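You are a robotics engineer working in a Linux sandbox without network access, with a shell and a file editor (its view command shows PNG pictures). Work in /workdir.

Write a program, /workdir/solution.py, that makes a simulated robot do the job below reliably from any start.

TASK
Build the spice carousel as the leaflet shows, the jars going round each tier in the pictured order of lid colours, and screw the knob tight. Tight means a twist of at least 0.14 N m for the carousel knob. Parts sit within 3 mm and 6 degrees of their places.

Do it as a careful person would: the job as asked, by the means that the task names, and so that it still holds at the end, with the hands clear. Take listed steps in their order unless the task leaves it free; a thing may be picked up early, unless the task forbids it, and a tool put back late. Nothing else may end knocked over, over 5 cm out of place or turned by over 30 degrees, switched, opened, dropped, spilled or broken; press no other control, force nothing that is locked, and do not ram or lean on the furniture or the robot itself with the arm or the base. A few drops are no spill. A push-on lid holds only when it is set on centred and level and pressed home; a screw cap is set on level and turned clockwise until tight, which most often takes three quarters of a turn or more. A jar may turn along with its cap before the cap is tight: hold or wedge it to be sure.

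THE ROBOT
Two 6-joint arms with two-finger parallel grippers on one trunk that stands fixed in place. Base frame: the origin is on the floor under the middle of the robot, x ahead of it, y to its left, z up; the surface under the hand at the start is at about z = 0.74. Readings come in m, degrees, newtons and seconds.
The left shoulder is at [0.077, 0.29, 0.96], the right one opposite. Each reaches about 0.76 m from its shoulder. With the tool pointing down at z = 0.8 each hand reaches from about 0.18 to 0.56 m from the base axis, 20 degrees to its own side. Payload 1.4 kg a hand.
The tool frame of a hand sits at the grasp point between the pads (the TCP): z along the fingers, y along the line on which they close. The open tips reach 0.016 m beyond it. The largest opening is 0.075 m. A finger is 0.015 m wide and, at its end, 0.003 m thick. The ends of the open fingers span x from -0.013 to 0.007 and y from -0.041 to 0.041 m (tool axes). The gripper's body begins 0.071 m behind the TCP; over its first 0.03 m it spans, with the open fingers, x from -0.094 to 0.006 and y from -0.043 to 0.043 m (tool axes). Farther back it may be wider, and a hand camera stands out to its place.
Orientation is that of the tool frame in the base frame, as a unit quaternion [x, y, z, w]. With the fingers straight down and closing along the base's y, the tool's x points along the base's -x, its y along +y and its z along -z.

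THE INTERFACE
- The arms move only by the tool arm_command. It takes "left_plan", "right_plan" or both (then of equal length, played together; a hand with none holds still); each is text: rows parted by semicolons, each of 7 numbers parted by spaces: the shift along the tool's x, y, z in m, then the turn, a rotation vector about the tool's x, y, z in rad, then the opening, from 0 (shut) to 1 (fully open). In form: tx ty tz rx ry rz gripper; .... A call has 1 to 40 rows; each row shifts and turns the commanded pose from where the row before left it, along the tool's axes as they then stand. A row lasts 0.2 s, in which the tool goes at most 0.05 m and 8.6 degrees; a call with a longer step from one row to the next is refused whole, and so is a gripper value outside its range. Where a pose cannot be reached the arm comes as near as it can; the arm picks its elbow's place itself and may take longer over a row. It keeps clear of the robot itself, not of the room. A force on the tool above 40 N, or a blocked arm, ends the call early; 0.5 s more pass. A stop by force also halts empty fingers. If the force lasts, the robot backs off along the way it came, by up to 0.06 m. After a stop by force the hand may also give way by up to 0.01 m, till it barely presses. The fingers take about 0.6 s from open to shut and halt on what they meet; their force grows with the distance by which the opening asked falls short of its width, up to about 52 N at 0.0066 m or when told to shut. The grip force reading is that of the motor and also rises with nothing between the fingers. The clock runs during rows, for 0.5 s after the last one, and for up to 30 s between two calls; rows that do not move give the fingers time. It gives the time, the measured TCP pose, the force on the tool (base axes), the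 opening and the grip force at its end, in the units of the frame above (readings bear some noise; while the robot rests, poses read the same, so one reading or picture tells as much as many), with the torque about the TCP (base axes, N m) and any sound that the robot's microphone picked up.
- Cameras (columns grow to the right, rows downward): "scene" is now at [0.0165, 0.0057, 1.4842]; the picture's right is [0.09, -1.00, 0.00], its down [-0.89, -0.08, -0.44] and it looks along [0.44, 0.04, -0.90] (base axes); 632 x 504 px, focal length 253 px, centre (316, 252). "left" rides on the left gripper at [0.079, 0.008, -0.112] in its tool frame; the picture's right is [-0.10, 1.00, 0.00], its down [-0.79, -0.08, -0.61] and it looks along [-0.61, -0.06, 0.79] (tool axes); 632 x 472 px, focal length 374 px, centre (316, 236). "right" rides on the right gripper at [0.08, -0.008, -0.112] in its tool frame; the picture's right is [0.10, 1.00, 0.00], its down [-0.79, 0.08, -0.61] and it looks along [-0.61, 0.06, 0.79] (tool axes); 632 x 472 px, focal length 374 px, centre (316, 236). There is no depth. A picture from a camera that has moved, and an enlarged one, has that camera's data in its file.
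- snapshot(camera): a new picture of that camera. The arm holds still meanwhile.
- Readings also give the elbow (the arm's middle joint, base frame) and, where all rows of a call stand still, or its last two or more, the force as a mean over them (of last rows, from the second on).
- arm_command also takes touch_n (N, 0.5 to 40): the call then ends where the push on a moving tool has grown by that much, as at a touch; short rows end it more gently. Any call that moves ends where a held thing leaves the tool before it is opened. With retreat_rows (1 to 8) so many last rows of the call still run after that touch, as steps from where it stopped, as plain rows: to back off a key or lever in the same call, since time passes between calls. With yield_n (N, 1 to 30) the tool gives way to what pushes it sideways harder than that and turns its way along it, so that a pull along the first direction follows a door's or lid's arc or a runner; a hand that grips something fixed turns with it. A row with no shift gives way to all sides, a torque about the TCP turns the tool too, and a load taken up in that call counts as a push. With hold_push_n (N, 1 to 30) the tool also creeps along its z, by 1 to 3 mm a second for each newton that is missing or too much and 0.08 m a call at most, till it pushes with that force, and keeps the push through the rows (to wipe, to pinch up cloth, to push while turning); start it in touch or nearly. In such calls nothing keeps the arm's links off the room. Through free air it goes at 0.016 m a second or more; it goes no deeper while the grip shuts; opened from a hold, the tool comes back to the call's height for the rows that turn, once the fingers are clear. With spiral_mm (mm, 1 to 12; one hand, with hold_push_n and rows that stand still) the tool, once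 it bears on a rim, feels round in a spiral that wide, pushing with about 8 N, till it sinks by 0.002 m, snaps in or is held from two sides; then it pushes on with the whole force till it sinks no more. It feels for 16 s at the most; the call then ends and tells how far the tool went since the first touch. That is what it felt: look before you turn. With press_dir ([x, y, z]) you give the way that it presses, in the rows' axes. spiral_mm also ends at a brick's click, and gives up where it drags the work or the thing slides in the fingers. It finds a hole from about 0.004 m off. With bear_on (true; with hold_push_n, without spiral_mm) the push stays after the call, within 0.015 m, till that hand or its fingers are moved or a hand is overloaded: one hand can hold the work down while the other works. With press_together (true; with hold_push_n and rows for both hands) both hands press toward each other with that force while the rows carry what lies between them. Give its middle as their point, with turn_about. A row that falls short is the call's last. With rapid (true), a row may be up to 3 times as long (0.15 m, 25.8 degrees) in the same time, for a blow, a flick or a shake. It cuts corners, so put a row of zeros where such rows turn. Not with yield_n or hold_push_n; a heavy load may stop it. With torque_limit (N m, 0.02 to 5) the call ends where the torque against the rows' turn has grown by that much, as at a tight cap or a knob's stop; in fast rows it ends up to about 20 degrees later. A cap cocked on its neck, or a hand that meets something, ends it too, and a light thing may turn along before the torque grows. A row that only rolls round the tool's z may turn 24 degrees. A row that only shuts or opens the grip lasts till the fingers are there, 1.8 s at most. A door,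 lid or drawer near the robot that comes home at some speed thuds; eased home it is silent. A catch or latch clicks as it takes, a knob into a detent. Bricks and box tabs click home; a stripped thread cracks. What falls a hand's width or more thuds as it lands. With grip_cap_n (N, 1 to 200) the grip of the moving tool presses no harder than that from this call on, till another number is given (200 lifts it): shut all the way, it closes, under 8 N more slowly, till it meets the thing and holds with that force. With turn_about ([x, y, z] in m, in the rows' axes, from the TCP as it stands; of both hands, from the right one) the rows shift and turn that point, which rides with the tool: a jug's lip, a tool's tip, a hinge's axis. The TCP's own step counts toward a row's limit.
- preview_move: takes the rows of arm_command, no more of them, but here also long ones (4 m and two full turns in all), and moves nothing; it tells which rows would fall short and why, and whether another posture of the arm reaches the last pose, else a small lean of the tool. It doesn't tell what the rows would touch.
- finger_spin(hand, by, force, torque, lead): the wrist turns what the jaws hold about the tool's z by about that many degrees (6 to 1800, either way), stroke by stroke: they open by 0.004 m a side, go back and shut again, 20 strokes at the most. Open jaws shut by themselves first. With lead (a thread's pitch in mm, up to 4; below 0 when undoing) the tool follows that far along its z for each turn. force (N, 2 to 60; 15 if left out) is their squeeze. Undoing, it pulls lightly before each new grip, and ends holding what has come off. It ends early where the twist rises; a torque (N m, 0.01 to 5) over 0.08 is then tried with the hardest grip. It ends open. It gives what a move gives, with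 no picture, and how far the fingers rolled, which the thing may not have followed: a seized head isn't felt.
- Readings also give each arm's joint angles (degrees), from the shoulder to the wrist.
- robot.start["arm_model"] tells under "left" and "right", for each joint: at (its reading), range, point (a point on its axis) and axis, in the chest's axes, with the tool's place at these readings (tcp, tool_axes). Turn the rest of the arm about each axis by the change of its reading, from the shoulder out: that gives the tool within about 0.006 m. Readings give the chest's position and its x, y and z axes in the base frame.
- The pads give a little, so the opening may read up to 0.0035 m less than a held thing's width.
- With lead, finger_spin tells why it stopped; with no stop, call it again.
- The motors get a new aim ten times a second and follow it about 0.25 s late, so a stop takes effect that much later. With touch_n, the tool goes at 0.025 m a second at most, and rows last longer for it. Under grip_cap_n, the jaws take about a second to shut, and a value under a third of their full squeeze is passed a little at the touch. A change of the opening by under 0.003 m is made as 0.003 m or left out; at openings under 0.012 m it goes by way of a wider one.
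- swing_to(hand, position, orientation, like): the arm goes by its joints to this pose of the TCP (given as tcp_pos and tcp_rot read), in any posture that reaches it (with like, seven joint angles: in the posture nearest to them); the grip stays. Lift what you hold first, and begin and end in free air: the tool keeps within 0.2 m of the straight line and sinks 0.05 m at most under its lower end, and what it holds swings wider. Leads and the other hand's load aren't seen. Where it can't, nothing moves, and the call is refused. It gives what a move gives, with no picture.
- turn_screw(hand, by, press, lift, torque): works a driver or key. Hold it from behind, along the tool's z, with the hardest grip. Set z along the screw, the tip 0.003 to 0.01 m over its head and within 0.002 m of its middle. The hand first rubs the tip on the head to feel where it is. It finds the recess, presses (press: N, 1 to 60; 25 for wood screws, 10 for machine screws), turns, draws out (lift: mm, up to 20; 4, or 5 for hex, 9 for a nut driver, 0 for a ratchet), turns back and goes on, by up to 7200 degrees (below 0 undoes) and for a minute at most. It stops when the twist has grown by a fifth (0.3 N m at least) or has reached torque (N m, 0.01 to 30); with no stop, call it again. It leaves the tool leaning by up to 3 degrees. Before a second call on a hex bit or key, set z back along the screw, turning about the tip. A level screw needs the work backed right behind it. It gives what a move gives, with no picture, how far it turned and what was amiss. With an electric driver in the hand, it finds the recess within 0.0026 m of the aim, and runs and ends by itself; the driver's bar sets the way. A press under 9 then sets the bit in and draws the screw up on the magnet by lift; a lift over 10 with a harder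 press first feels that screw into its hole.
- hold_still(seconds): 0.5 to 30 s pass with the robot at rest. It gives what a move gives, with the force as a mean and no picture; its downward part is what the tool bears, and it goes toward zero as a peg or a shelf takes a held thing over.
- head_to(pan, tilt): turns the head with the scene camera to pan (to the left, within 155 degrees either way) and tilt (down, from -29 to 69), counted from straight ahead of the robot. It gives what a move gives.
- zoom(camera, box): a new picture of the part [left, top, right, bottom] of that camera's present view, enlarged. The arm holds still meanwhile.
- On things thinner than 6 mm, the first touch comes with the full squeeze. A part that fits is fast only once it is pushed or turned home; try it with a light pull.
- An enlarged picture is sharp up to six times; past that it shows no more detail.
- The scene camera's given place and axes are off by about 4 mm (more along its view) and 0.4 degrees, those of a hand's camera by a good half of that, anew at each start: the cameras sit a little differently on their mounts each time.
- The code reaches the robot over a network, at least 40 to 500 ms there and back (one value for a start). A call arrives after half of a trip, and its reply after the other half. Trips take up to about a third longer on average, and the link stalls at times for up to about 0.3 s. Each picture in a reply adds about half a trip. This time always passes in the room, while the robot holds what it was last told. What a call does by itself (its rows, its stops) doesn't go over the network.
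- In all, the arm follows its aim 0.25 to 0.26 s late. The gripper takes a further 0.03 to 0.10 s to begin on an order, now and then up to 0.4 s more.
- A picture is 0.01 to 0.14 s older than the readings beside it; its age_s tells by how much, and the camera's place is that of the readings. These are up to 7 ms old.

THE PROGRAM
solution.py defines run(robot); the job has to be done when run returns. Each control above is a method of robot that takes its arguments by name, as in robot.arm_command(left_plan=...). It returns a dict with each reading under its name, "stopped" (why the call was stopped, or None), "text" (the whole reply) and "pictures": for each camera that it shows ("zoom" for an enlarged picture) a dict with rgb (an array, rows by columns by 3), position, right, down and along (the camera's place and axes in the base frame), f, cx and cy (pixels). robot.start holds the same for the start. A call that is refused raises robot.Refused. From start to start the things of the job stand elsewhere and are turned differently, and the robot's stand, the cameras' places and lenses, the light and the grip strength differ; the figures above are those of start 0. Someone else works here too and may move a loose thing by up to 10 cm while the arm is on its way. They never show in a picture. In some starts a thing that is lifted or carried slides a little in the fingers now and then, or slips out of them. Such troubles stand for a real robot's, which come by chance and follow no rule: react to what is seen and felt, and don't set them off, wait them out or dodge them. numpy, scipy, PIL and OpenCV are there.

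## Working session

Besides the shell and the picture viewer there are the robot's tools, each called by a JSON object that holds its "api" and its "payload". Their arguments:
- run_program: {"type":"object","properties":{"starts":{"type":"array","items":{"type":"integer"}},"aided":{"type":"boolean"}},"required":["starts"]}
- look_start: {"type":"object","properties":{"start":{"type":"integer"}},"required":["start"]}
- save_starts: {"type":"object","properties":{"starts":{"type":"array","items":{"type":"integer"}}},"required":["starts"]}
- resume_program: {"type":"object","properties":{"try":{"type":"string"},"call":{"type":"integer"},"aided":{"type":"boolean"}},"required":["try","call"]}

Start 0 reads:
time_s: 0.0
left_tcp_pos: [0.3057, 0.1374, 0.9595]
left_tcp_rot: [0.007, 1.0, 0.002, 0.005]
left_wrist_force: [0.9, -0.1, -0.4]
left_torque: [0.01, 0.02, 0.01]
left_width: 0.0751
left_finger_force: 0.1
left_joint angles: [29.5, 13.0, 0.0, 94.7, 72.0, 90.4, 28.8]
left_elbow: [0.129, 0.261, 1.2168]
right_tcp_pos: [0.3149, -0.1099, 0.9601]
right_tcp_rot: [-0.009, 1.0, 0.001, 0.002]
right_wrist_force: [-1.0, -0.1, 0.4]
right_torque: [0.01, 0.02, 0.02]
right_width: 0.0751
right_finger_force: 0.2
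right_joint angles: [32.6, 17.9, 0.0, 88.2, 73.5, 90.1, 31.6]
right_elbow: [0.1452, -0.245, 1.2111]
chest position: [-0.0001, -0.0, 0.9601]
chest axes: [[1.0, -0.0002, 0.0], [0.0002, 1.0, 0.0], [0.0, 0.0, 1.0]]
head pan, tilt: [5.2, 63.8]
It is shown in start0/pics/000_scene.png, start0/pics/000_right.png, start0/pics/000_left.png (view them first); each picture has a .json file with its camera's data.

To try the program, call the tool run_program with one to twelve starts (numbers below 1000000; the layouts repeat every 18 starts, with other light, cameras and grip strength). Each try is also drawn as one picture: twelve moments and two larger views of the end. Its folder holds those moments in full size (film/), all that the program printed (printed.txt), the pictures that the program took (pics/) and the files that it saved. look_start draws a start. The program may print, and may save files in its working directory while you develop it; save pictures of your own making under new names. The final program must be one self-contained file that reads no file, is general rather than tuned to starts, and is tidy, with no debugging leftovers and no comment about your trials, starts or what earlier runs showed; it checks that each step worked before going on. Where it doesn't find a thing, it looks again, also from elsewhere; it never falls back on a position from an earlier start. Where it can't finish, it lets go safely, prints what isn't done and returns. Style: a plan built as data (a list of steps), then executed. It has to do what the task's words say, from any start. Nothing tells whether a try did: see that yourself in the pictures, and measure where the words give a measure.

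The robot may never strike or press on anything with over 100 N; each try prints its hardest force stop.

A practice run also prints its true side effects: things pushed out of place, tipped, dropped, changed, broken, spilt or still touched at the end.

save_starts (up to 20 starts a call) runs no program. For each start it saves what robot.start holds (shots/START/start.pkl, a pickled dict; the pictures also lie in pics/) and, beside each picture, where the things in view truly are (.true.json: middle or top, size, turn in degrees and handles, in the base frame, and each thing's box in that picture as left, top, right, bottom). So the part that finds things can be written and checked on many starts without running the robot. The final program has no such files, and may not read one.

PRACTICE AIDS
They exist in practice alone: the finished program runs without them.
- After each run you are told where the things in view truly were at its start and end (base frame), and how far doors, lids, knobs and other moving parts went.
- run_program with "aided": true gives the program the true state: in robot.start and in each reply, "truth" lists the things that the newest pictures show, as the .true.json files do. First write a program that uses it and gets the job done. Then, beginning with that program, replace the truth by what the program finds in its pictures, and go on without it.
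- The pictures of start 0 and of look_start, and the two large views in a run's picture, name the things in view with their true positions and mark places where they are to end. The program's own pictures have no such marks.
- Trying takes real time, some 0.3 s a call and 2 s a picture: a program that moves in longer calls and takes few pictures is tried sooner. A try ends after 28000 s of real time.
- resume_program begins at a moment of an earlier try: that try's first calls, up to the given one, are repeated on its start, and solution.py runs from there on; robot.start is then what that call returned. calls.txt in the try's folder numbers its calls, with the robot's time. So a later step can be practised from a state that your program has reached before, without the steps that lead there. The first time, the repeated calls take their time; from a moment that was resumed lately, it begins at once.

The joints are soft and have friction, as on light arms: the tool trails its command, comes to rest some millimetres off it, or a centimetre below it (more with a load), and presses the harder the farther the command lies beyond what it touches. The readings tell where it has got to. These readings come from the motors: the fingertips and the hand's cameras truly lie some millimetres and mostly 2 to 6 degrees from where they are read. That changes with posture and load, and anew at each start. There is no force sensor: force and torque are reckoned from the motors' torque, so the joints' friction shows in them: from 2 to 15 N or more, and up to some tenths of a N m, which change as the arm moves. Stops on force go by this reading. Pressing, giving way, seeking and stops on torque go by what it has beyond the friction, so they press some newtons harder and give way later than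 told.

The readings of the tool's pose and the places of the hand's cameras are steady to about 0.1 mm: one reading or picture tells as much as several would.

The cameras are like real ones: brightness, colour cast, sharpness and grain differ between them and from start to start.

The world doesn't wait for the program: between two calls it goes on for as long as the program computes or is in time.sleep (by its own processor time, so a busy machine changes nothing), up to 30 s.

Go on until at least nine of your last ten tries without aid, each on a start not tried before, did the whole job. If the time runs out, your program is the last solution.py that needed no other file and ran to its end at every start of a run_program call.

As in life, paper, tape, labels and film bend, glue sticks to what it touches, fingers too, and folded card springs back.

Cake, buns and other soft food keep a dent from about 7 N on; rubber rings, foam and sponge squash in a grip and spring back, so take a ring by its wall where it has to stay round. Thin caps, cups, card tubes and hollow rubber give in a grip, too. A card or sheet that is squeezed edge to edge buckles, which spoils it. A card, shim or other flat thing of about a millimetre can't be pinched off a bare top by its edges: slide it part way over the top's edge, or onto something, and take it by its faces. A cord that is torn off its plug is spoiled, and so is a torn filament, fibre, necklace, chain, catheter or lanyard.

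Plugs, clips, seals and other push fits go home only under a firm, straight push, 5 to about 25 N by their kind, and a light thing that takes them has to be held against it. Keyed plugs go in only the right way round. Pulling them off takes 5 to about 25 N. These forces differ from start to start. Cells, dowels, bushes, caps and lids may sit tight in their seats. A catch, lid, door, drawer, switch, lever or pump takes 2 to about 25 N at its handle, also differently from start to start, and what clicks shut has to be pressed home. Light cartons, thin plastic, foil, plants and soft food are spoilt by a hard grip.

```bash
cd /workdir; ls -laR . | head -60; cat start0/pics/*.json; nproc; free -g
```

```text
.:
total 16
drwxr-xr-x  4 agent agent 4096 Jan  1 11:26 .
drwxr-xr-x 22 root  root  4096 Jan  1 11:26 ..
drwxr-xr-x  2 agent agent 4096 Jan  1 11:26 pics
drwxr-xr-x  3 agent agent 4096 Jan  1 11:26 start0

./pics:
total 8
drwxr-xr-x 2 agent agent 4096 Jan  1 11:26 .
drwxr-xr-x 4 agent agent 4096 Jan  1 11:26 ..

./start0:
total 12
drwxr-xr-x 3 agent agent 4096 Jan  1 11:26 .
drwxr-xr-x 4 agent agent 4096 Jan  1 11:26 ..
drwxr-xr-x 2 agent agent 4096 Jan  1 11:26 pics

./start0/pics:
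total 1220
drwxr-xr-x 2 agent agent   4096 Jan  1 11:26 .
drwxr-xr-x 3 agent agent   4096 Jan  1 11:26 ..
-rw-r--r-- 1 agent agent    197 Jan  1  1970 000_left.json
-rw-r--r-- 1 agent agent 442200 Jan  1  1970 000_left.png
-rw-r--r-- 1 agent agent    196 Jan  1  1970 000_right.json
-rw-r--r-- 1 agent agent 355476 Jan  1  1970 000_right.png
-rw-r--r-- 1 agent agent    196 Jan  1  1970 000_scene.json
-rw-r--r-- 1 agent agent 428739 Jan  1  1970 000_scene.png
{"position": [0.2245, 0.1457, 1.0715], "right": [0.1107, 0.9939, 0.0032], "down": [0.7809, -0.089, 0.6183], "along": [0.6148, -0.066, -0.7859], "f": 374.1, "cx": 316.0, "cy": 236.0, "age_s": 0.027}{"position": [0.2345, -0.1201, 1.0717], "right": [-0.1153, 0.9933, 0.0012], "down": [0.7818, 0.09, 0.617], "along": [0.6128, 0.0721, -0.7869], "f": 374.1, "cx": 316.0, "cy": 236.0, "age_s": 0.047}{"position": [0.0165, 0.0057, 1.4842], "right": [0.0909, -0.9959, 0.0], "down": [-0.8933, -0.0815, -0.4421], "along": [0.4402, 0.0402, -0.897], "f": 252.9, "cx": 316.0, "cy": 252.0, "age_s": 0.03}2
               total        used        free      shared  buff/cache   available
Mem:               3           0           3           0           0           3
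Swap:              0           0           0
```

View /workdir/start0/pics/000_scene.png

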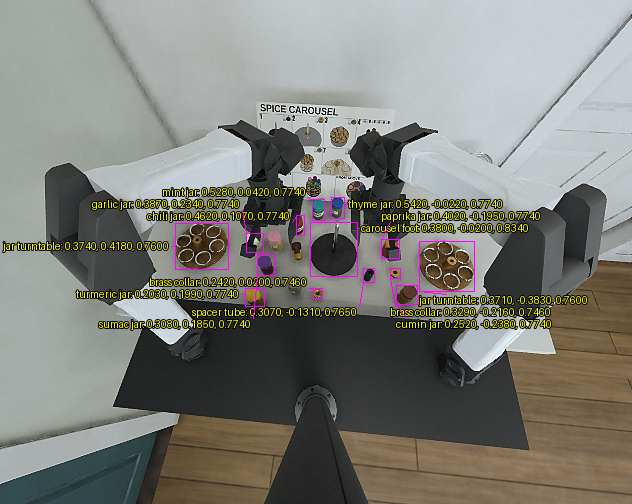

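View /workdir/start0/pics/000_right.png

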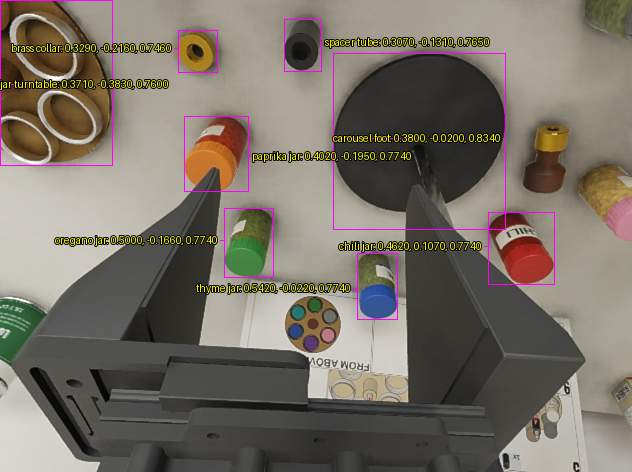

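View /workdir/start0/pics/000_left.png

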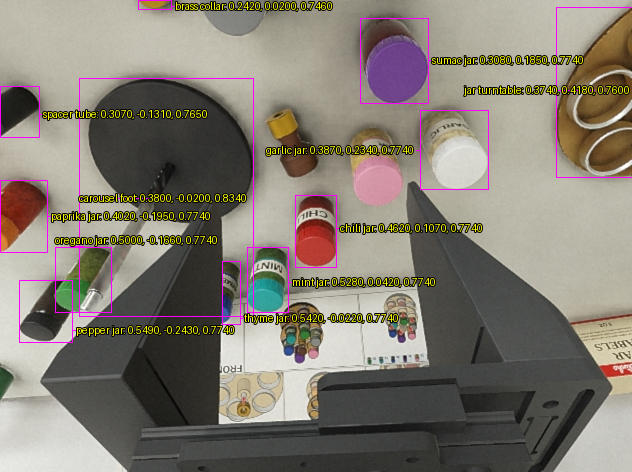

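{"api": "save_starts", "payload": {"starts": [0,1,2,3,4,5,6,7,8,9,10,11,12,13,14,15,16,17]}}

```text
shots/0: start.pkl, pics/000_scene.true.json, pics/000_right.true.json, pics/000_left.true.json
shots/1: start.pkl, pics/000_scene.true.json, pics/000_right.true.json, pics/000_left.true.json
shots/2: start.pkl, pics/000_scene.true.json, pics/000_right.true.json, pics/000_left.true.json
shots/3: start.pkl, pics/000_scene.true.json, pics/000_right.true.json, pics/000_left.true.json
shots/4: start.pkl, pics/000_scene.true.json, pics/000_right.true.json, pics/000_left.true.json
shots/5: start.pkl, pics/000_scene.true.json, pics/000_right.true.json, pics/000_left.true.json
shots/6: start.pkl, pics/000_scene.true.json, pics/000_right.true.json, pics/000_left.true.json
shots/7: start.pkl, pics/000_scene.true.json, pics/000_right.true.json, pics/000_left.true.json
shots/8: start.pkl, pics/000_scene.true.json, pics/000_right.true.json, pics/000_left.true.json
shots/9: start.pkl, pics/000_scene.true.json, pics/000_right.true.json, pics/000_left.true.json
shots/10: start.pkl, pics/000_scene.true.json, pics/000_right.true.json, pics/000_left.true.json
shots/11: start.pkl, pics/000_scene.true.json, pics/000_right.true.json, pics/000_left.true.json
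shots/12: start.pkl, pics/000_scene.true.json, pics/000_right.true.json, pics/000_left.true.json
shots/13: start.pkl, pics/000_scene.true.json, pics/000_right.true.json, pics/000_left.true.json
shots/14: start.pkl, pics/000_scene.true.json, pics/000_right.true.json, pics/000_left.true.json
shots/15: start.pkl, pics/000_scene.true.json, pics/000_right.true.json, pics/000_left.true.json
shots/16: start.pkl, pics/000_scene.true.json, pics/000_right.true.json, pics/000_left.true.json
shots/17: start.pkl, pics/000_scene.true.json, pics/000_right.true.json, pics/000_left.true.json
```

```bash
cd /workdir; cat shots/0/pics/000_scene.true.json; echo; python3 -c "
import pickle
d=pickle.load(open('shots/0/start.pkl','rb'))
for k,v in d.items():
    if k=='pictures':
        for c,p in v.items(): print(c,{a:(b if a!='rgb' else b.shape) for a,b in p.items()})
    else: print(k,repr(v))
"; python3 --version; pip list 2>/dev/null
```

```text
{"time_s": 0.0, "things": [{"name": "carousel foot", "centre": [0.38, -0.02, 0.834], "size": [0.152, 0.152, 0.187], "yaw": -90.0, "tilt": 0, "foot_top_z": [0.74, 0.927], "box": [310, 222, 357, 276]}, {"name": "jar turntable", "centre": [0.374, 0.418, 0.76], "size": [0.17, 0.17, 0.04], "yaw": 56.0, "tilt": 0, "foot_top_z": [0.74, 0.78], "box": [175, 223, 228, 269]}, {"name": "brass collar", "centre": [0.242, 0.02, 0.746], "size": [0.028, 0.027, 0.012], "yaw": 66.0, "tilt": 0, "foot_top_z": [0.74, 0.752], "box": [313, 288, 322, 298]}, {"name": "jar turntable", "centre": [0.371, -0.383, 0.76], "size": [0.17, 0.17, 0.04], "yaw": -89.0, "tilt": 0, "foot_top_z": [0.74, 0.78], "box": [419, 241, 474, 291]}, {"name": "brass collar", "centre": [0.329, -0.216, 0.746], "size": [0.028, 0.027, 0.012], "yaw": -115.0, "tilt": 0, "foot_top_z": [0.74, 0.752], "box":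 [390, 268, 400, 278]}, {"name": "spacer tube", "centre": [0.307, -0.131, 0.765], "size": [0.024, 0.023, 0.05], "yaw": 77.0, "tilt": 0, "foot_top_z": [0.74, 0.79], "box": [363, 268, 374, 282]}, {"name": "chili jar", "centre": [0.462, 0.107, 0.774], "size": [0.04, 0.04, 0.068], "yaw": -83.0, "tilt": 0, "foot_top_z": [0.74, 0.808], "box": [296, 215, 304, 235]}, {"name": "paprika jar", "centre": [0.402, -0.195, 0.774], "size": [0.04, 0.04, 0.068], "yaw": -13.0, "tilt": 0, "foot_top_z": [0.74, 0.808], "box": [381, 239, 399, 258]}, {"name": "turmeric jar", "centre": [0.203, 0.199, 0.774], "size": [0.04, 0.04, 0.068], "yaw": -167.0, "tilt": 0, "foot_top_z": [0.74, 0.808], "box": [245, 288, 264, 306]}, {"name": "cumin jar", "centre": [0.252, -0.238, 0.774], "size": [0.04, 0.04, 0.068], "yaw": 90.0, "tilt": 0, "foot_top_z": [0.74, 0.808], "box": [396, 285, 417, 304]}, {"name": "pepper jar", "centre": [0.549, -0.243, 0.774], "size": [0.04, 0.04, 0.068], "yaw": 37.0, "tilt": 0, "foot_top_z": [0.74, 0.808]}, {"name": "garlic jar", "centre": [0.387, 0.234, 0.774], "size": [0.04, 0.04, 0.068], "yaw": -83.0, "tilt": 0, "foot_top_z": [0.74, 0.808], "box": [246, 233, 263, 252]}, {"name": "oregano jar", "centre": [0.5, -0.166, 0.774], "size": [0.04, 0.04, 0.068], "yaw": 14.0, "tilt": 0, "foot_top_z": [0.74, 0.808]}, {"name": "mint jar", "centre": [0.528, 0.042, 0.774], "size": [0.04, 0.04, 0.068], "yaw": -103.0, "tilt": 0, "foot_top_z": [0.74, 0.808], "box": [312, 199, 324, 220]}, {"name": "thyme jar", "centre": [0.542, -0.022, 0.774], "size": [0.04, 0.04, 0.068], "yaw": -164.0, "tilt": 0, "foot_top_z": [0.74, 0.808], "box": [331, 197, 344, 218]}, {"name": "sumac jar", "centre": [0.308, 0.185, 0.774], "size": [0.04, 0.04, 0.068], "yaw": 95.0, "tilt": 0, "foot_top_z": [0.74, 0.808], "box":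 [257, 255, 274, 275]}]}
stopped None
text 'time_s: 0.0\nleft_tcp_pos: [0.3057, 0.1374, 0.9595]\nleft_tcp_rot: [0.007, 1.0, 0.002, 0.005]\nleft_wrist_force: [0.9, -0.1, -0.4]\nleft_torque: [0.01, 0.02, 0.01]\nleft_width: 0.0751\nleft_finger_force: 0.1\nleft_joint angles: [29.5, 13.0, 0.0, 94.7, 72.0, 90.4, 28.8]\nleft_elbow: [0.129, 0.261, 1.2168]\nright_tcp_pos: [0.3149, -0.1099, 0.9601]\nright_tcp_rot: [-0.009, 1.0, 0.001, 0.002]\nright_wrist_force: [-1.0, -0.1, 0.4]\nright_torque: [0.01, 0.02, 0.02]\nright_width: 0.0751\nright_finger_force: 0.2\nright_joint angles: [32.6, 17.9, 0.0, 88.2, 73.5, 90.1, 31.6]\nright_elbow: [0.1452, -0.245, 1.2111]\nchest position: [-0.0001, -0.0, 0.9601]\nchest axes: [[1.0, -0.0002, 0.0], [0.0002, 1.0, 0.0], [0.0, 0.0, 1.0]]\nhead pan, tilt: [5.2, 63.8]'
time_s 0.0
left_tcp_pos [0.3057, 0.1374, 0.9595]
left_tcp_rot [0.007, 1.0, 0.002, 0.005]
left_wrist_force [0.9, -0.1, -0.4]
left_torque [0.01, 0.02, 0.01]
left_width 0.0751
left_finger_force 0.1
left_joint angles [29.5, 13.0, 0.0, 94.7, 72.0, 90.4, 28.8]
left_elbow [0.129, 0.261, 1.2168]
right_tcp_pos [0.3149, -0.1099, 0.9601]
right_tcp_rot [-0.009, 1.0, 0.001, 0.002]
right_wrist_force [-1.0, -0.1, 0.4]
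right_torque [0.01, 0.02, 0.02]
right_width 0.0751
right_finger_force 0.2
right_joint angles [32.6, 17.9, 0.0, 88.2, 73.5, 90.1, 31.6]
right_elbow [0.1452, -0.245, 1.2111]
chest position [-0.0001, -0.0, 0.9601]
chest axes [[1.0, -0.0002, 0.0], [0.0002, 1.0, 0.0], [0.0, 0.0, 1.0]]
head pan, tilt [5.2, 63.8]
scene {'position': array([0.0165, 0.0057, 1.4842]), 'right': array([ 0.0909, -0.9959,  0.    ]), 'down': array([-0.8933, -0.0815, -0.4421]), 'along': array([ 0.4402,  0.0402, -0.897 ]), 'f': 252.9, 'cx': 316.0, 'cy': 252.0, 'age_s': 0.03, 'rgb': (504, 632, 3)}
right {'position': array([ 0.2345, -0.1201,  1.0717]), 'right': array([-0.1153,  0.9933,  0.0012]), 'down': array([0.7818, 0.09  , 0.617 ]), 'along': array([ 0.6128,  0.0721, -0.7869]), 'f': 374.1, 'cx': 316.0, 'cy': 236.0, 'age_s': 0.047, 'rgb': (472, 632, 3)}
left {'position': array([0.2245, 0.1457, 1.0715]), 'right': array([0.1107, 0.9939, 0.0032]), 'down': array([ 0.7809, -0.089 ,  0.6183]), 'along': array([ 0.6148, -0.066 , -0.7859]), 'f': 374.1, 'cx': 316.0, 'cy': 236.0, 'age_s': 0.027, 'rgb': (472, 632, 3)}
arm_model {'left': {'at': [29.55, 12.95, 0.0, 94.7, 72.01, 90.37, 28.8], 'range': [[-148.0, 173.0], [-88.0, 118.0], [0.0, 0.0], [2.0, 175.0], [-88.0, 88.0], [2.0, 178.0], [-118.0, 118.0]], 'point': [[0.06, 0.3, -0.0409], [0.0774, 0.2901, 0.0], [0.0774, 0.2901, 0.0], [0.1289, 0.2609, 0.2573], [0.3478, 0.1368, 0.2402], [0.3825, 0.1172, 0.1664], [0.3485, 0.1367, 0.1309]], 'axis': [[0.0, 0.0, -1.0], [0.4931, 0.87, 0.0], [0.0, 0.0, 0.0], [0.4931, 0.87, 0.0], [0.4931, 0.87, 0.0], [0.8699, -0.4931, 0.0059], [-0.0083, -0.0027, 1.0]], 'slides': [False, False, False, False, False, False, False], 'tcp': [0.3056, 0.1377, -0.0005], 'tool_axes': [[-0.9999, 0.013, -0.0083], [0.0129, 0.9999, 0.0028], [0.0083, 0.0027, -1.0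]]}, 'right': {'at': [32.63, 17.91, 0.0, 88.21, 73.52, 90.08, 31.58], 'range': [[-148.0, 173.0], [-88.0, 118.0], [0.0, 0.0], [2.0, 175.0], [-88.0, 88.0], [2.0, 178.0], [-118.0, 118.0]], 'point': [[0.06, -0.3, -0.0409], [0.0768, -0.2892, 0.0], [0.0768, -0.2892, 0.0], [0.1452, -0.2454, 0.2512], [0.3575, -0.1095, 0.2408], [0.3911, -0.088, 0.1671], [0.3581, -0.1092, 0.1315]], 'axis': [[0.0, 0.0, 1.0], [-0.5392, 0.8422, 0.0], [0.0, 0.0, 0.0], [-0.5392, 0.8422, 0.0], [-0.5392, 0.8422, 0.0], [-0.8422, -0.5392, -0.0062], [0.006, 0.0021, -1.0]], 'slides': [False, False, False, False, False, False, False], 'tcp': [0.3149, -0.1097, 0.0003], 'tool_axes': [[-0.9998, -0.0183, -0.0061], [-0.0183, 0.9998, 0.002], [0.006, 0.0021, -1.0]]}}
Python 3.13.15
```

{"api": "look_start", "payload": {"start": 1}}

```text
time_s: 0.0
left_tcp_pos: [0.3217, 0.2294, 0.9885]
left_tcp_rot: [0.004, 1.0, -0.003, 0.001]
left_wrist_force: [0.0, -0.3, -0.5]
left_torque: [-0.01, -0.02, 0.0]
left_width: 0.075
left_finger_force: 0.0
left_joint angles: [12.9, 8.9, 0.0, 93.1, 77.9, 89.6, 12.4]
left_elbow: [0.1191, 0.286, 1.2209]
right_tcp_pos: [0.3085, -0.1217, 0.9596]
right_tcp_rot: [-0.01, 1.0, 0.006, -0.001]
right_wrist_force: [-0.2, -0.6, 0.1]
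right_torque: [0.07, 0.01, 0.0]
right_width: 0.075
right_finger_force: 0.1
right_joint angles: [31.2, 15.4, 0.0, 91.6, 72.7, 89.4, 30.1]
right_elbow: [0.1369, -0.2529, 1.215]
chest position: [0.0, -0.0001, 0.9598]
chest axes: [[1.0, -0.0002, 0.0], [0.0002, 1.0, 0.0], [0.0, 0.0, 1.0]]
head pan, tilt: [0.2, 65.2]
pictures: runs/002_start1/pics/000_scene.png, runs/002_start1/pics/000_right.png, runs/002_start1/pics/000_left.png
```

```bash
cd /workdir; python3 -c "
from PIL import Image
ims=[Image.open(f'shots/{i}/pics/000_scene.png').crop((130,70,510,340)).resize((760,540),Image.LANCZOS) for i in range(18)]
for k in range(3):
    W=Image.new('RGB',(760*2,540*3))
    for j in range(6): W.paste(ims[k*6+j],((j%2)*760,(j//2)*540))
    W.save(f'/tmp/m{k}.png')
"; python3 -c "
import numpy,scipy,cv2,PIL;print(numpy.__version__,scipy.__version__,cv2.__version__,PIL.__version__)
import matplotlib"
```

```text
2.3.5 1.16.1 4.12.0 12.3.0Traceback (most recent call last):
  File "<string>", line 3, in <module>
    import matplotlib
ModuleNotFoundError: No module named 'matplotlib'
```

View /tmp/m0.png

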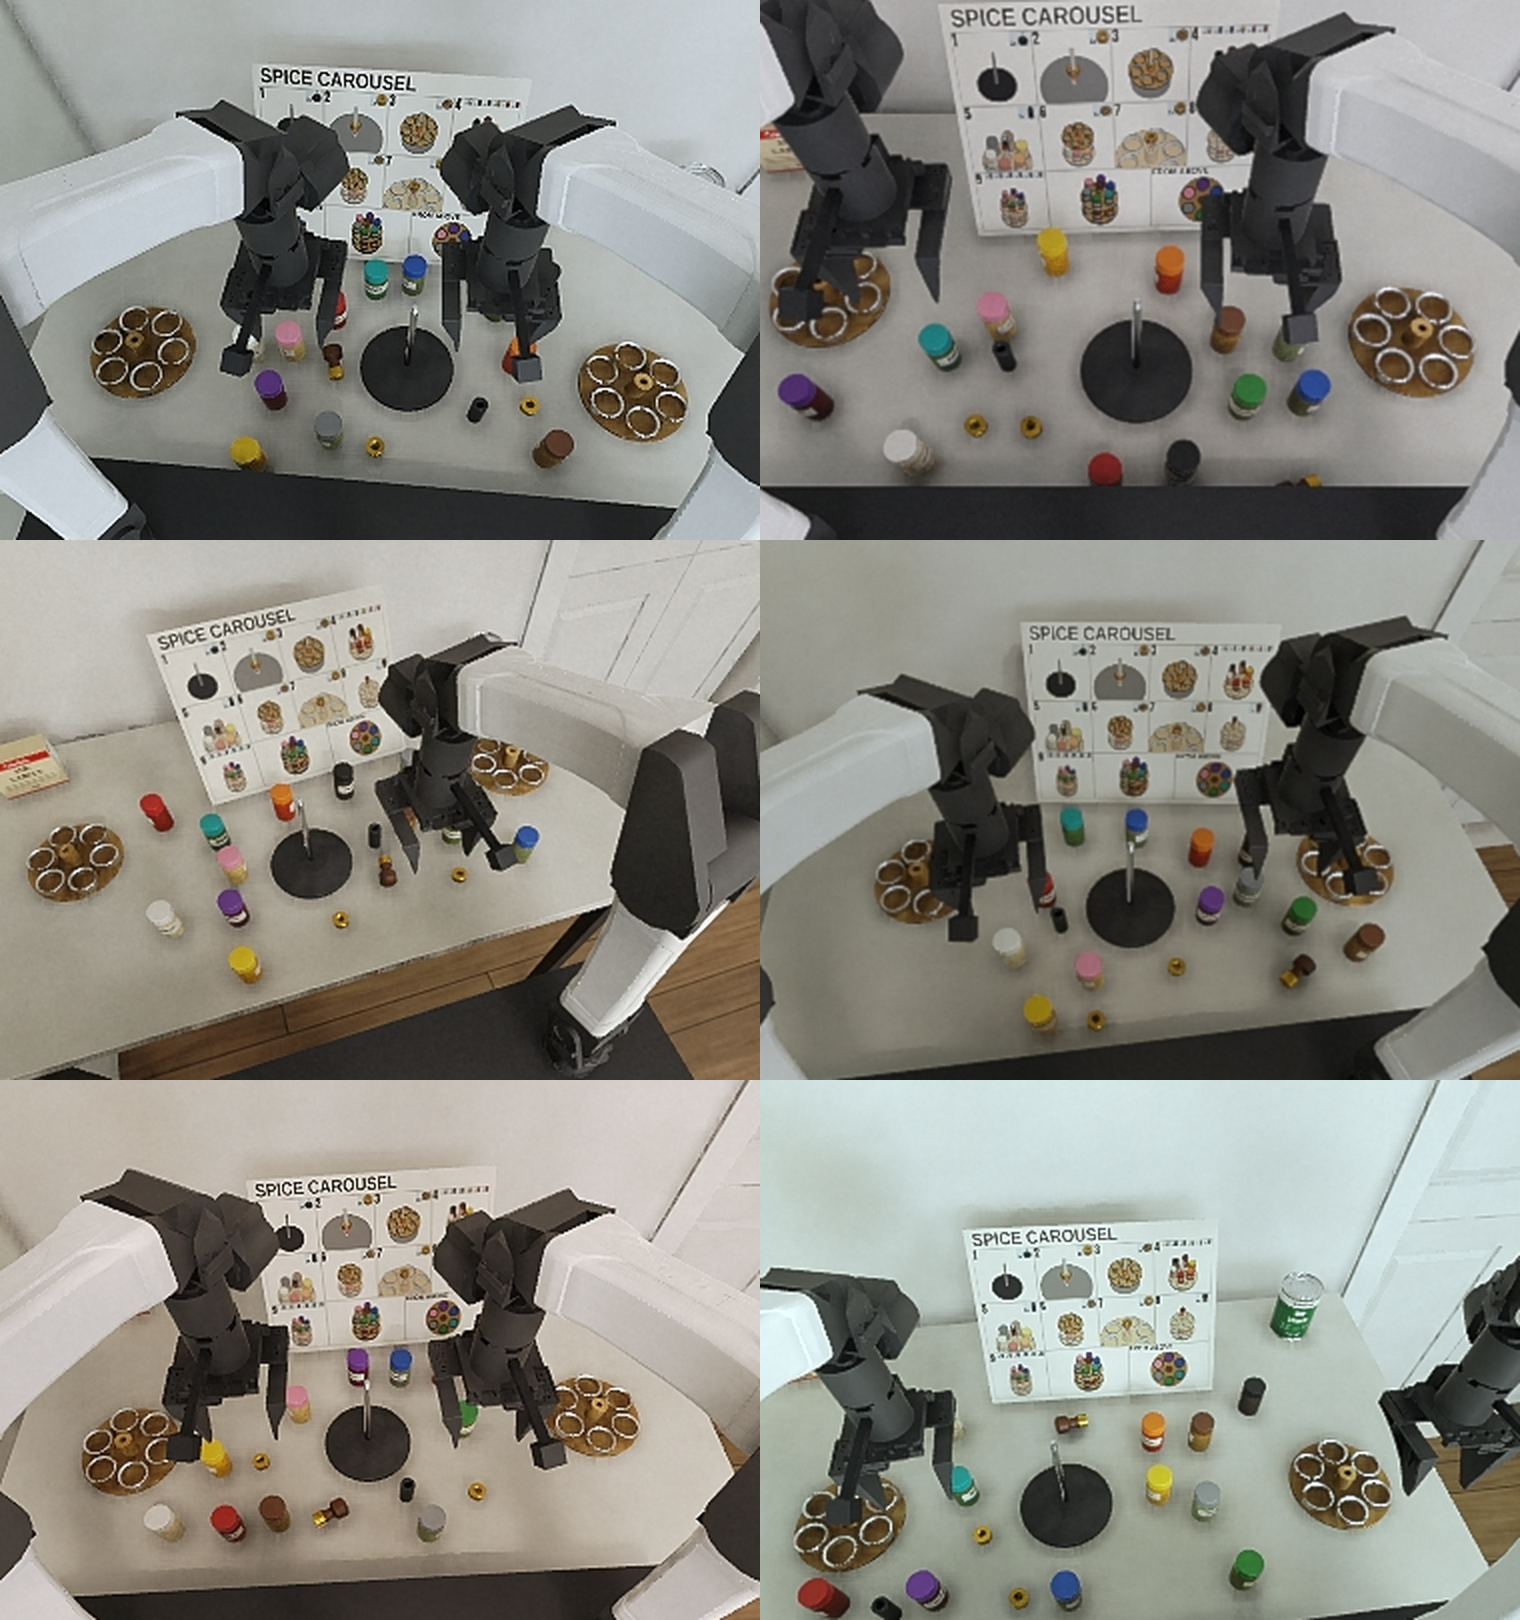

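View /workdir/runs/002_start1/pics/000_scene.png

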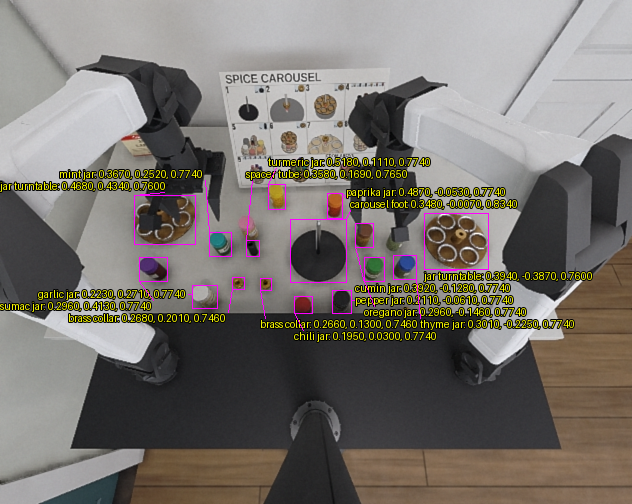

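View /tmp/m1.png

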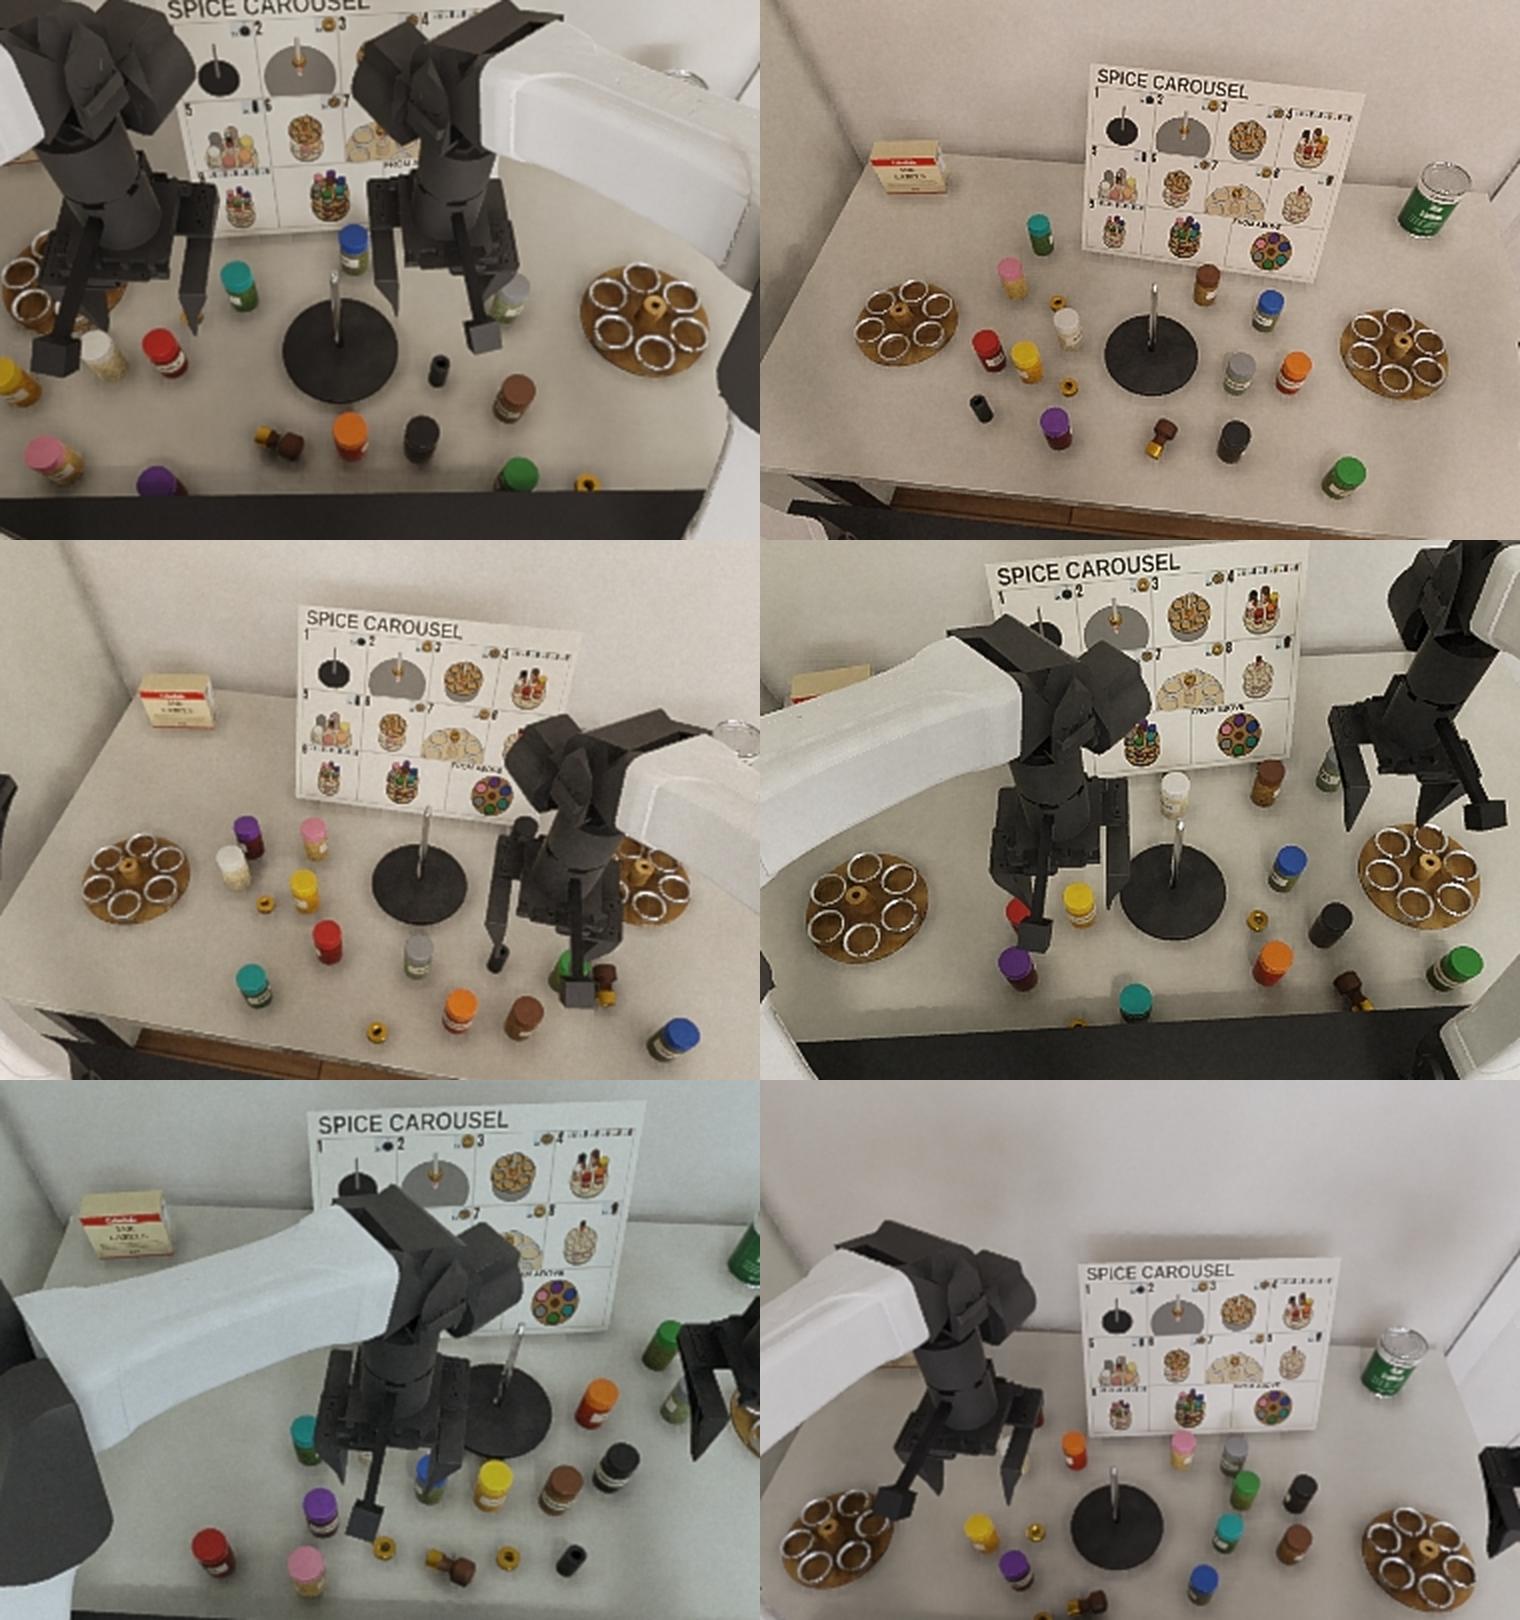

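```bash
cd /workdir; python3 -c "
import json,pickle,collections
names=collections.Counter()
for i in range(18):
    th={}
    d=pickle.load(open(f'shots/{i}/start.pkl','rb'))
    for c in ['scene','left','right']:
        for t in json.load(open(f'shots/{i}/pics/000_{c}.true.json'))['things']:
            th[(t['name'],tuple(t['centre']))]=t
    print(i,d['left_tcp_pos'],d['right_tcp_pos'],d['head pan, tilt'],d['pictures']['scene']['position'],d['pictures']['scene']['f'],d['pictures']['left']['f'],d['pictures']['right']['f'])
    print('   ',' '.join(f\"{k[0].split()[0]}({k[1][0]:.2f},{k[1][1]:.2f})\" for k in th), [t['foot_top_z'] for k,t in th.items() if 'foot' in k[0]])
    for k in th: names[k[0]]+=1
print(names)
"
```

```text
0 [0.3057, 0.1374, 0.9595] [0.3149, -0.1099, 0.9601] [5.2, 63.8] [0.0165 0.0057 1.4842] 252.9 374.1 374.1
    carousel(0.38,-0.02) jar(0.37,0.42) brass(0.24,0.02) jar(0.37,-0.38) brass(0.33,-0.22) spacer(0.31,-0.13) chili(0.46,0.11) paprika(0.40,-0.20) turmeric(0.20,0.20) cumin(0.25,-0.24) pepper(0.55,-0.24) garlic(0.39,0.23) oregano(0.50,-0.17) mint(0.53,0.04) thyme(0.54,-0.02) sumac(0.31,0.18) [[0.74, 0.927]]
1 [0.3217, 0.2294, 0.9885] [0.3085, -0.1217, 0.9596] [0.2, 65.2] [1.5000e-02 2.0000e-04 1.4827e+00] 299.4 374.1 374.1
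    carousel(0.35,-0.01) jar(0.47,0.43) brass(0.27,0.20) jar(0.39,-0.39) brass(0.27,0.13) spacer(0.36,0.17) chili(0.20,0.03) paprika(0.49,-0.05) turmeric(0.52,0.11) cumin(0.39,-0.13) pepper(0.21,-0.06) garlic(0.22,0.27) oregano(0.30,-0.15) mint(0.37,0.25) thyme(0.30,-0.23) sumac(0.30,0.41) [[0.74, 0.927]]
2 [0.2786, 0.4326, 0.958] [0.3306, -0.2169, 0.9593] [-17.6, 61.7] [ 0.0162 -0.0197  1.4865] 238.0 374.1 374.1
    carousel(0.51,-0.06) jar(0.65,0.36) brass(0.41,-0.31) jar(0.63,-0.52) brass(0.38,-0.08) spacer(0.52,-0.18) chili(0.69,0.19) paprika(0.64,-0.04) turmeric(0.34,0.09) cumin(0.54,-0.25) pepper(0.66,-0.17) garlic(0.46,0.20) oregano(0.49,-0.33) mint(0.61,0.10) thyme(0.41,-0.43) sumac(0.45,0.09) [[0.74, 0.927]]
3 [0.3173, 0.1088, 0.9604] [0.315, -0.2379, 0.99] [-6.9, 61.3] [ 0.0192 -0.0079  1.4869] 246.3 374.1 374.1
    carousel(0.42,-0.06) jar(0.51,0.29) brass(0.30,-0.12) jar(0.46,-0.45) brass(0.23,0.02) spacer(0.39,0.06) chili(0.45,0.09) paprika(0.50,-0.19) turmeric(0.24,0.10) cumin(0.29,-0.41) pepper(0.49,-0.28) garlic(0.35,0.14) oregano(0.35,-0.32) mint(0.57,0.03) thyme(0.56,-0.09) sumac(0.39,-0.18) [[0.74, 0.927]]
4 [0.3058, 0.1315, 1.0145] [0.2924, -0.1581, 0.9968] [-3.1, 61.3] [ 0.0197 -0.0036  1.487 ] 241.7 374.1 374.1
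    carousel(0.43,-0.02) jar(0.44,0.40) brass(0.40,0.17) jar(0.47,-0.43) brass(0.33,-0.20) spacer(0.33,-0.08) chili(0.28,0.20) paprika(0.56,-0.17) turmeric(0.40,0.24) cumin(0.29,0.13) pepper(0.57,-0.27) garlic(0.28,0.30) oregano(0.45,-0.19) mint(0.64,0.23) thyme(0.57,-0.09) sumac(0.57,-0.01) [[0.74, 0.927]]
5 [0.3387, 0.2007, 0.9595] [0.2752, -0.4367, 0.9565] [-7.2, 56.4] [ 0.0248 -0.009   1.4929] 247.6 374.1 374.1
    carousel(0.42,0.04) jar(0.43,0.39) brass(0.27,0.12) jar(0.40,-0.42) brass(0.38,0.18) spacer(0.27,0.30) chili(0.29,0.39) paprika(0.52,-0.12) turmeric(0.42,-0.11) cumin(0.51,-0.20) pepper(0.58,-0.31) garlic(0.59,0.24) oregano(0.26,-0.21) mint(0.45,0.21) thyme(0.26,0.05) sumac(0.29,0.24) [[0.74, 0.927]]
6 [0.2796, 0.1857, 1.0051] [0.3234, -0.0828, 0.9606] [-0.9, 64.8] [ 1.5500e-02 -9.0000e-04  1.4831e+00] 312.2 374.1 374.1
    carousel(0.38,0.03) jar(0.49,0.41) brass(0.43,0.23) jar(0.42,-0.38) brass(0.20,-0.27) spacer(0.34,-0.10) chili(0.36,0.25) paprika(0.25,0.02) turmeric(0.32,0.43) cumin(0.29,-0.18) pepper(0.24,-0.07) garlic(0.36,0.32) oregano(0.19,-0.17) mint(0.46,0.16) thyme(0.52,0.01) sumac(0.19,0.23) [[0.74, 0.927]]
7 [0.2343, 0.4946, 0.9863] [0.2842, -0.4237, 0.9575] [6.0, 59.1] [0.022  0.0071 1.4896] 269.3 374.1 374.1
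    carousel(0.48,0.03) jar(0.50,0.45) brass(0.56,0.20) jar(0.53,-0.36) brass(0.40,0.15) spacer(0.34,0.27) chili(0.44,0.28) paprika(0.45,-0.19) turmeric(0.43,0.22) cumin(0.61,-0.05) pepper(0.33,-0.10) garlic(0.49,0.17) oregano(0.29,-0.25) mint(0.69,0.25) thyme(0.56,-0.15) sumac(0.32,0.15) [[0.74, 0.927]]
8 [0.2981, 0.5488, 0.9611] [0.3117, -0.1146, 0.9614] [10.3, 58.2] [0.0222 0.0123 1.4907] 282.3 374.1 374.1
    carousel(0.52,0.03) jar(0.46,0.48) brass(0.44,0.26) jar(0.59,-0.31) brass(0.27,0.05) spacer(0.40,-0.10) chili(0.38,0.14) paprika(0.31,-0.05) turmeric(0.46,0.19) cumin(0.31,-0.14) pepper(0.62,-0.12) garlic(0.48,0.32) oregano(0.39,-0.20) mint(0.30,0.23) thyme(0.32,-0.33) sumac(0.54,0.31) [[0.74, 0.927]]
9 [0.267, 0.0476, 0.9632] [0.3432, -0.2905, 0.9602] [-3.3, 64.5] [ 0.0157 -0.0035  1.4834] 286.0 374.1 374.1
    carousel(0.38,-0.08) jar(0.38,0.36) brass(0.18,0.06) jar(0.38,-0.43) brass(0.32,-0.19) spacer(0.49,0.04) chili(0.33,0.13) paprika(0.25,-0.19) turmeric(0.35,0.05) cumin(0.53,-0.23) pepper(0.30,-0.28) garlic(0.52,-0.09) oregano(0.23,-0.42) mint(0.20,-0.01) thyme(0.39,-0.23) sumac(0.26,0.13) [[0.74, 0.927]]
10 [0.2736, 0.0068, 0.9638] [0.3247, -0.3275, 0.9602] [3.1, 60.5] [0.0206 0.0036 1.4879] 320.7 374.1 374.1
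    carousel(0.49,-0.14) jar(0.56,0.38) brass(0.28,0.01) jar(0.50,-0.54) brass(0.28,-0.14) spacer(0.27,-0.21) chili(0.26,0.20) paprika(0.49,-0.26) turmeric(0.36,-0.12) cumin(0.36,-0.21) pepper(0.40,-0.28) garlic(0.42,0.03) oregano(0.59,-0.37) mint(0.41,0.11) thyme(0.37,-0.05) sumac(0.31,0.08) [[0.74, 0.927]]
11 [0.2807, 0.1837, 1.0216] [0.2804, -0.4341, 0.9569] [3.8, 55.4] [0.0262 0.0047 1.4941] 250.1 374.1 374.1
    carousel(0.38,0.05) jar(0.33,0.50) brass(0.22,0.14) jar(0.36,-0.43) brass(0.36,0.18) spacer(0.19,0.09) chili(0.59,0.22) paprika(0.50,0.13) turmeric(0.34,0.25) cumin(0.35,-0.23) pepper(0.44,-0.25) garlic(0.49,0.23) oregano(0.44,-0.16) mint(0.36,-0.12) thyme(0.28,-0.09) sumac(0.28,0.19) [[0.74, 0.927]]
12 [0.346, 0.1795, 0.9612] [0.2694, -0.4554, 0.9922] [8.0, 61.3] [0.0192 0.0091 1.487 ] 306.9 374.1 374.1
    carousel(0.43,0.05) jar(0.43,0.43) brass(0.50,0.25) jar(0.58,-0.39) brass(0.33,-0.11) spacer(0.23,-0.13) chili(0.28,0.17) paprika(0.56,0.03) turmeric(0.29,0.01) cumin(0.35,-0.32) pepper(0.39,-0.10) garlic(0.43,0.20) oregano(0.34,-0.22) mint(0.55,0.17) thyme(0.45,-0.08) sumac(0.44,0.27) [[0.74, 0.927]]
13 [0.2584, 0.0907, 0.9891] [0.2964, -0.5505, 0.961] [-6.1, 51.4] [ 0.03   -0.008   1.4993] 285.6 374.1 374.1
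    carousel(0.54,-0.07) jar(0.60,0.29) brass(0.38,-0.24) jar(0.39,-0.44) brass(0.55,0.04) spacer(0.35,0.13) chili(0.37,0.07) paprika(0.58,-0.40) turmeric(0.52,0.12) cumin(0.39,-0.09) pepper(0.62,-0.33) garlic(0.30,0.24) oregano(0.53,-0.31) mint(0.38,-0.15) thyme(0.44,-0.24) sumac(0.56,-0.23) [[0.74, 0.927]]
14 [0.2955, 0.4037, 0.9566] [0.3167, -0.2361, 1.0195] [2.7, 64.2] [0.0162 0.0029 1.4837] 291.3 374.1 374.1
    carousel(0.37,-0.04) jar(0.32,0.41) brass(0.24,0.15) jar(0.48,-0.41) brass(0.30,-0.40) spacer(0.31,0.12) chili(0.34,0.18) paprika(0.41,0.10) turmeric(0.49,-0.14) cumin(0.50,-0.05) pepper(0.46,-0.22) garlic(0.21,0.09) oregano(0.30,-0.20) mint(0.23,-0.14) thyme(0.23,-0.07) sumac(0.31,0.25) [[0.74, 0.927]]
15 [0.3686, 0.3008, 0.9599] [0.2656, -0.0539, 1.0094] [-0.2, 61.8] [ 1.9200e-02 -2.0000e-04  1.4864e+00] 322.1 374.1 374.1
    carousel(0.43,0.04) jar(0.48,0.42) brass(0.24,0.13) jar(0.44,-0.44) brass(0.43,0.22) spacer(0.24,-0.19) chili(0.25,0.01) paprika(0.28,-0.26) turmeric(0.30,0.13) cumin(0.25,-0.13) pepper(0.42,-0.13) garlic(0.56,0.07) oregano(0.35,-0.09) mint(0.55,0.15) thyme(0.50,-0.12) sumac(0.29,0.30) [[0.74, 0.927]]
16 [0.2954, 0.4055, 0.9841] [0.3097, -0.2434, 0.9849] [-1.7, 62.0] [ 0.0188 -0.002   1.4862] 251.6 374.1 374.1
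    carousel(0.42,-0.07) jar(0.47,0.41) brass(0.24,0.14) jar(0.48,-0.47) brass(0.27,-0.09) spacer(0.47,0.17) chili(0.58,0.26) paprika(0.52,-0.21) turmeric(0.37,0.05) cumin(0.28,-0.21) pepper(0.38,-0.29) garlic(0.57,0.02) oregano(0.27,-0.34) mint(0.43,0.25) thyme(0.44,-0.25) sumac(0.41,0.16) [[0.74, 0.927]]
17 [0.3317, 0.2121, 0.9586] [0.2906, -0.4189, 0.9568] [2.7, 62.2] [0.0187 0.003  1.486 ] 313.0 374.1 374.1
    carousel(0.35,0.00) jar(0.31,0.40) brass(0.20,-0.24) jar(0.43,-0.44) brass(0.23,0.04) spacer(0.48,0.01) chili(0.28,0.22) paprika(0.51,-0.14) turmeric(0.21,0.14) cumin(0.33,-0.15) pepper(0.49,-0.26) garlic(0.39,0.15) oregano(0.21,-0.06) mint(0.39,0.23) thyme(0.41,-0.17) sumac(0.50,0.09) [[0.74, 0.927]]
Counter({'jar turntable': 36, 'brass collar': 36, 'carousel foot': 18, 'spacer tube': 18, 'chili jar': 18, 'paprika jar': 18, 'turmeric jar': 18, 'cumin jar': 18, 'pepper jar': 18, 'garlic jar': 18, 'oregano jar': 18, 'mint jar': 18, 'thyme jar': 18, 'sumac jar': 18})
```

```bash
cd /workdir; cat > solution.py <<'EOF'
import numpy as np, pickle
from PIL import Image
def proj(p, X):
    d=np.array(X)-p['position']
    return np.array([p['cx']+p['f']*d@p['right']/(d@p['along']), p['cy']+p['f']*d@p['down']/(d@p['along'])])
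def run(robot):
    s=robot.start
    print([m for m in dir(robot) if not m.startswith('_')])
    print(s.get('truth'))
    r=robot.snapshot(camera='scene'); p=r['pictures']['scene']
    print(r['text'])
    for box in [(285,95,445,215),(290,105,370,165),(360,110,440,170),(290,140,370,200),(355,150,435,215),(395,130,435,162),(305,165,345,197),(335,170,375,205),(375,175,415,212),(170,200,240,260),(295,200,365,275),(300,265,360,310),(230,235,290,300)]:
        r=robot.zoom(camera='scene',box=list(box))
        z=r['pictures']['zoom']
        print(box,z['rgb'].shape,z['f'],z['cx'],z['cy'],r.get('time_s'))
    print(r['text'])
EOF
```

```text
(no output)
```

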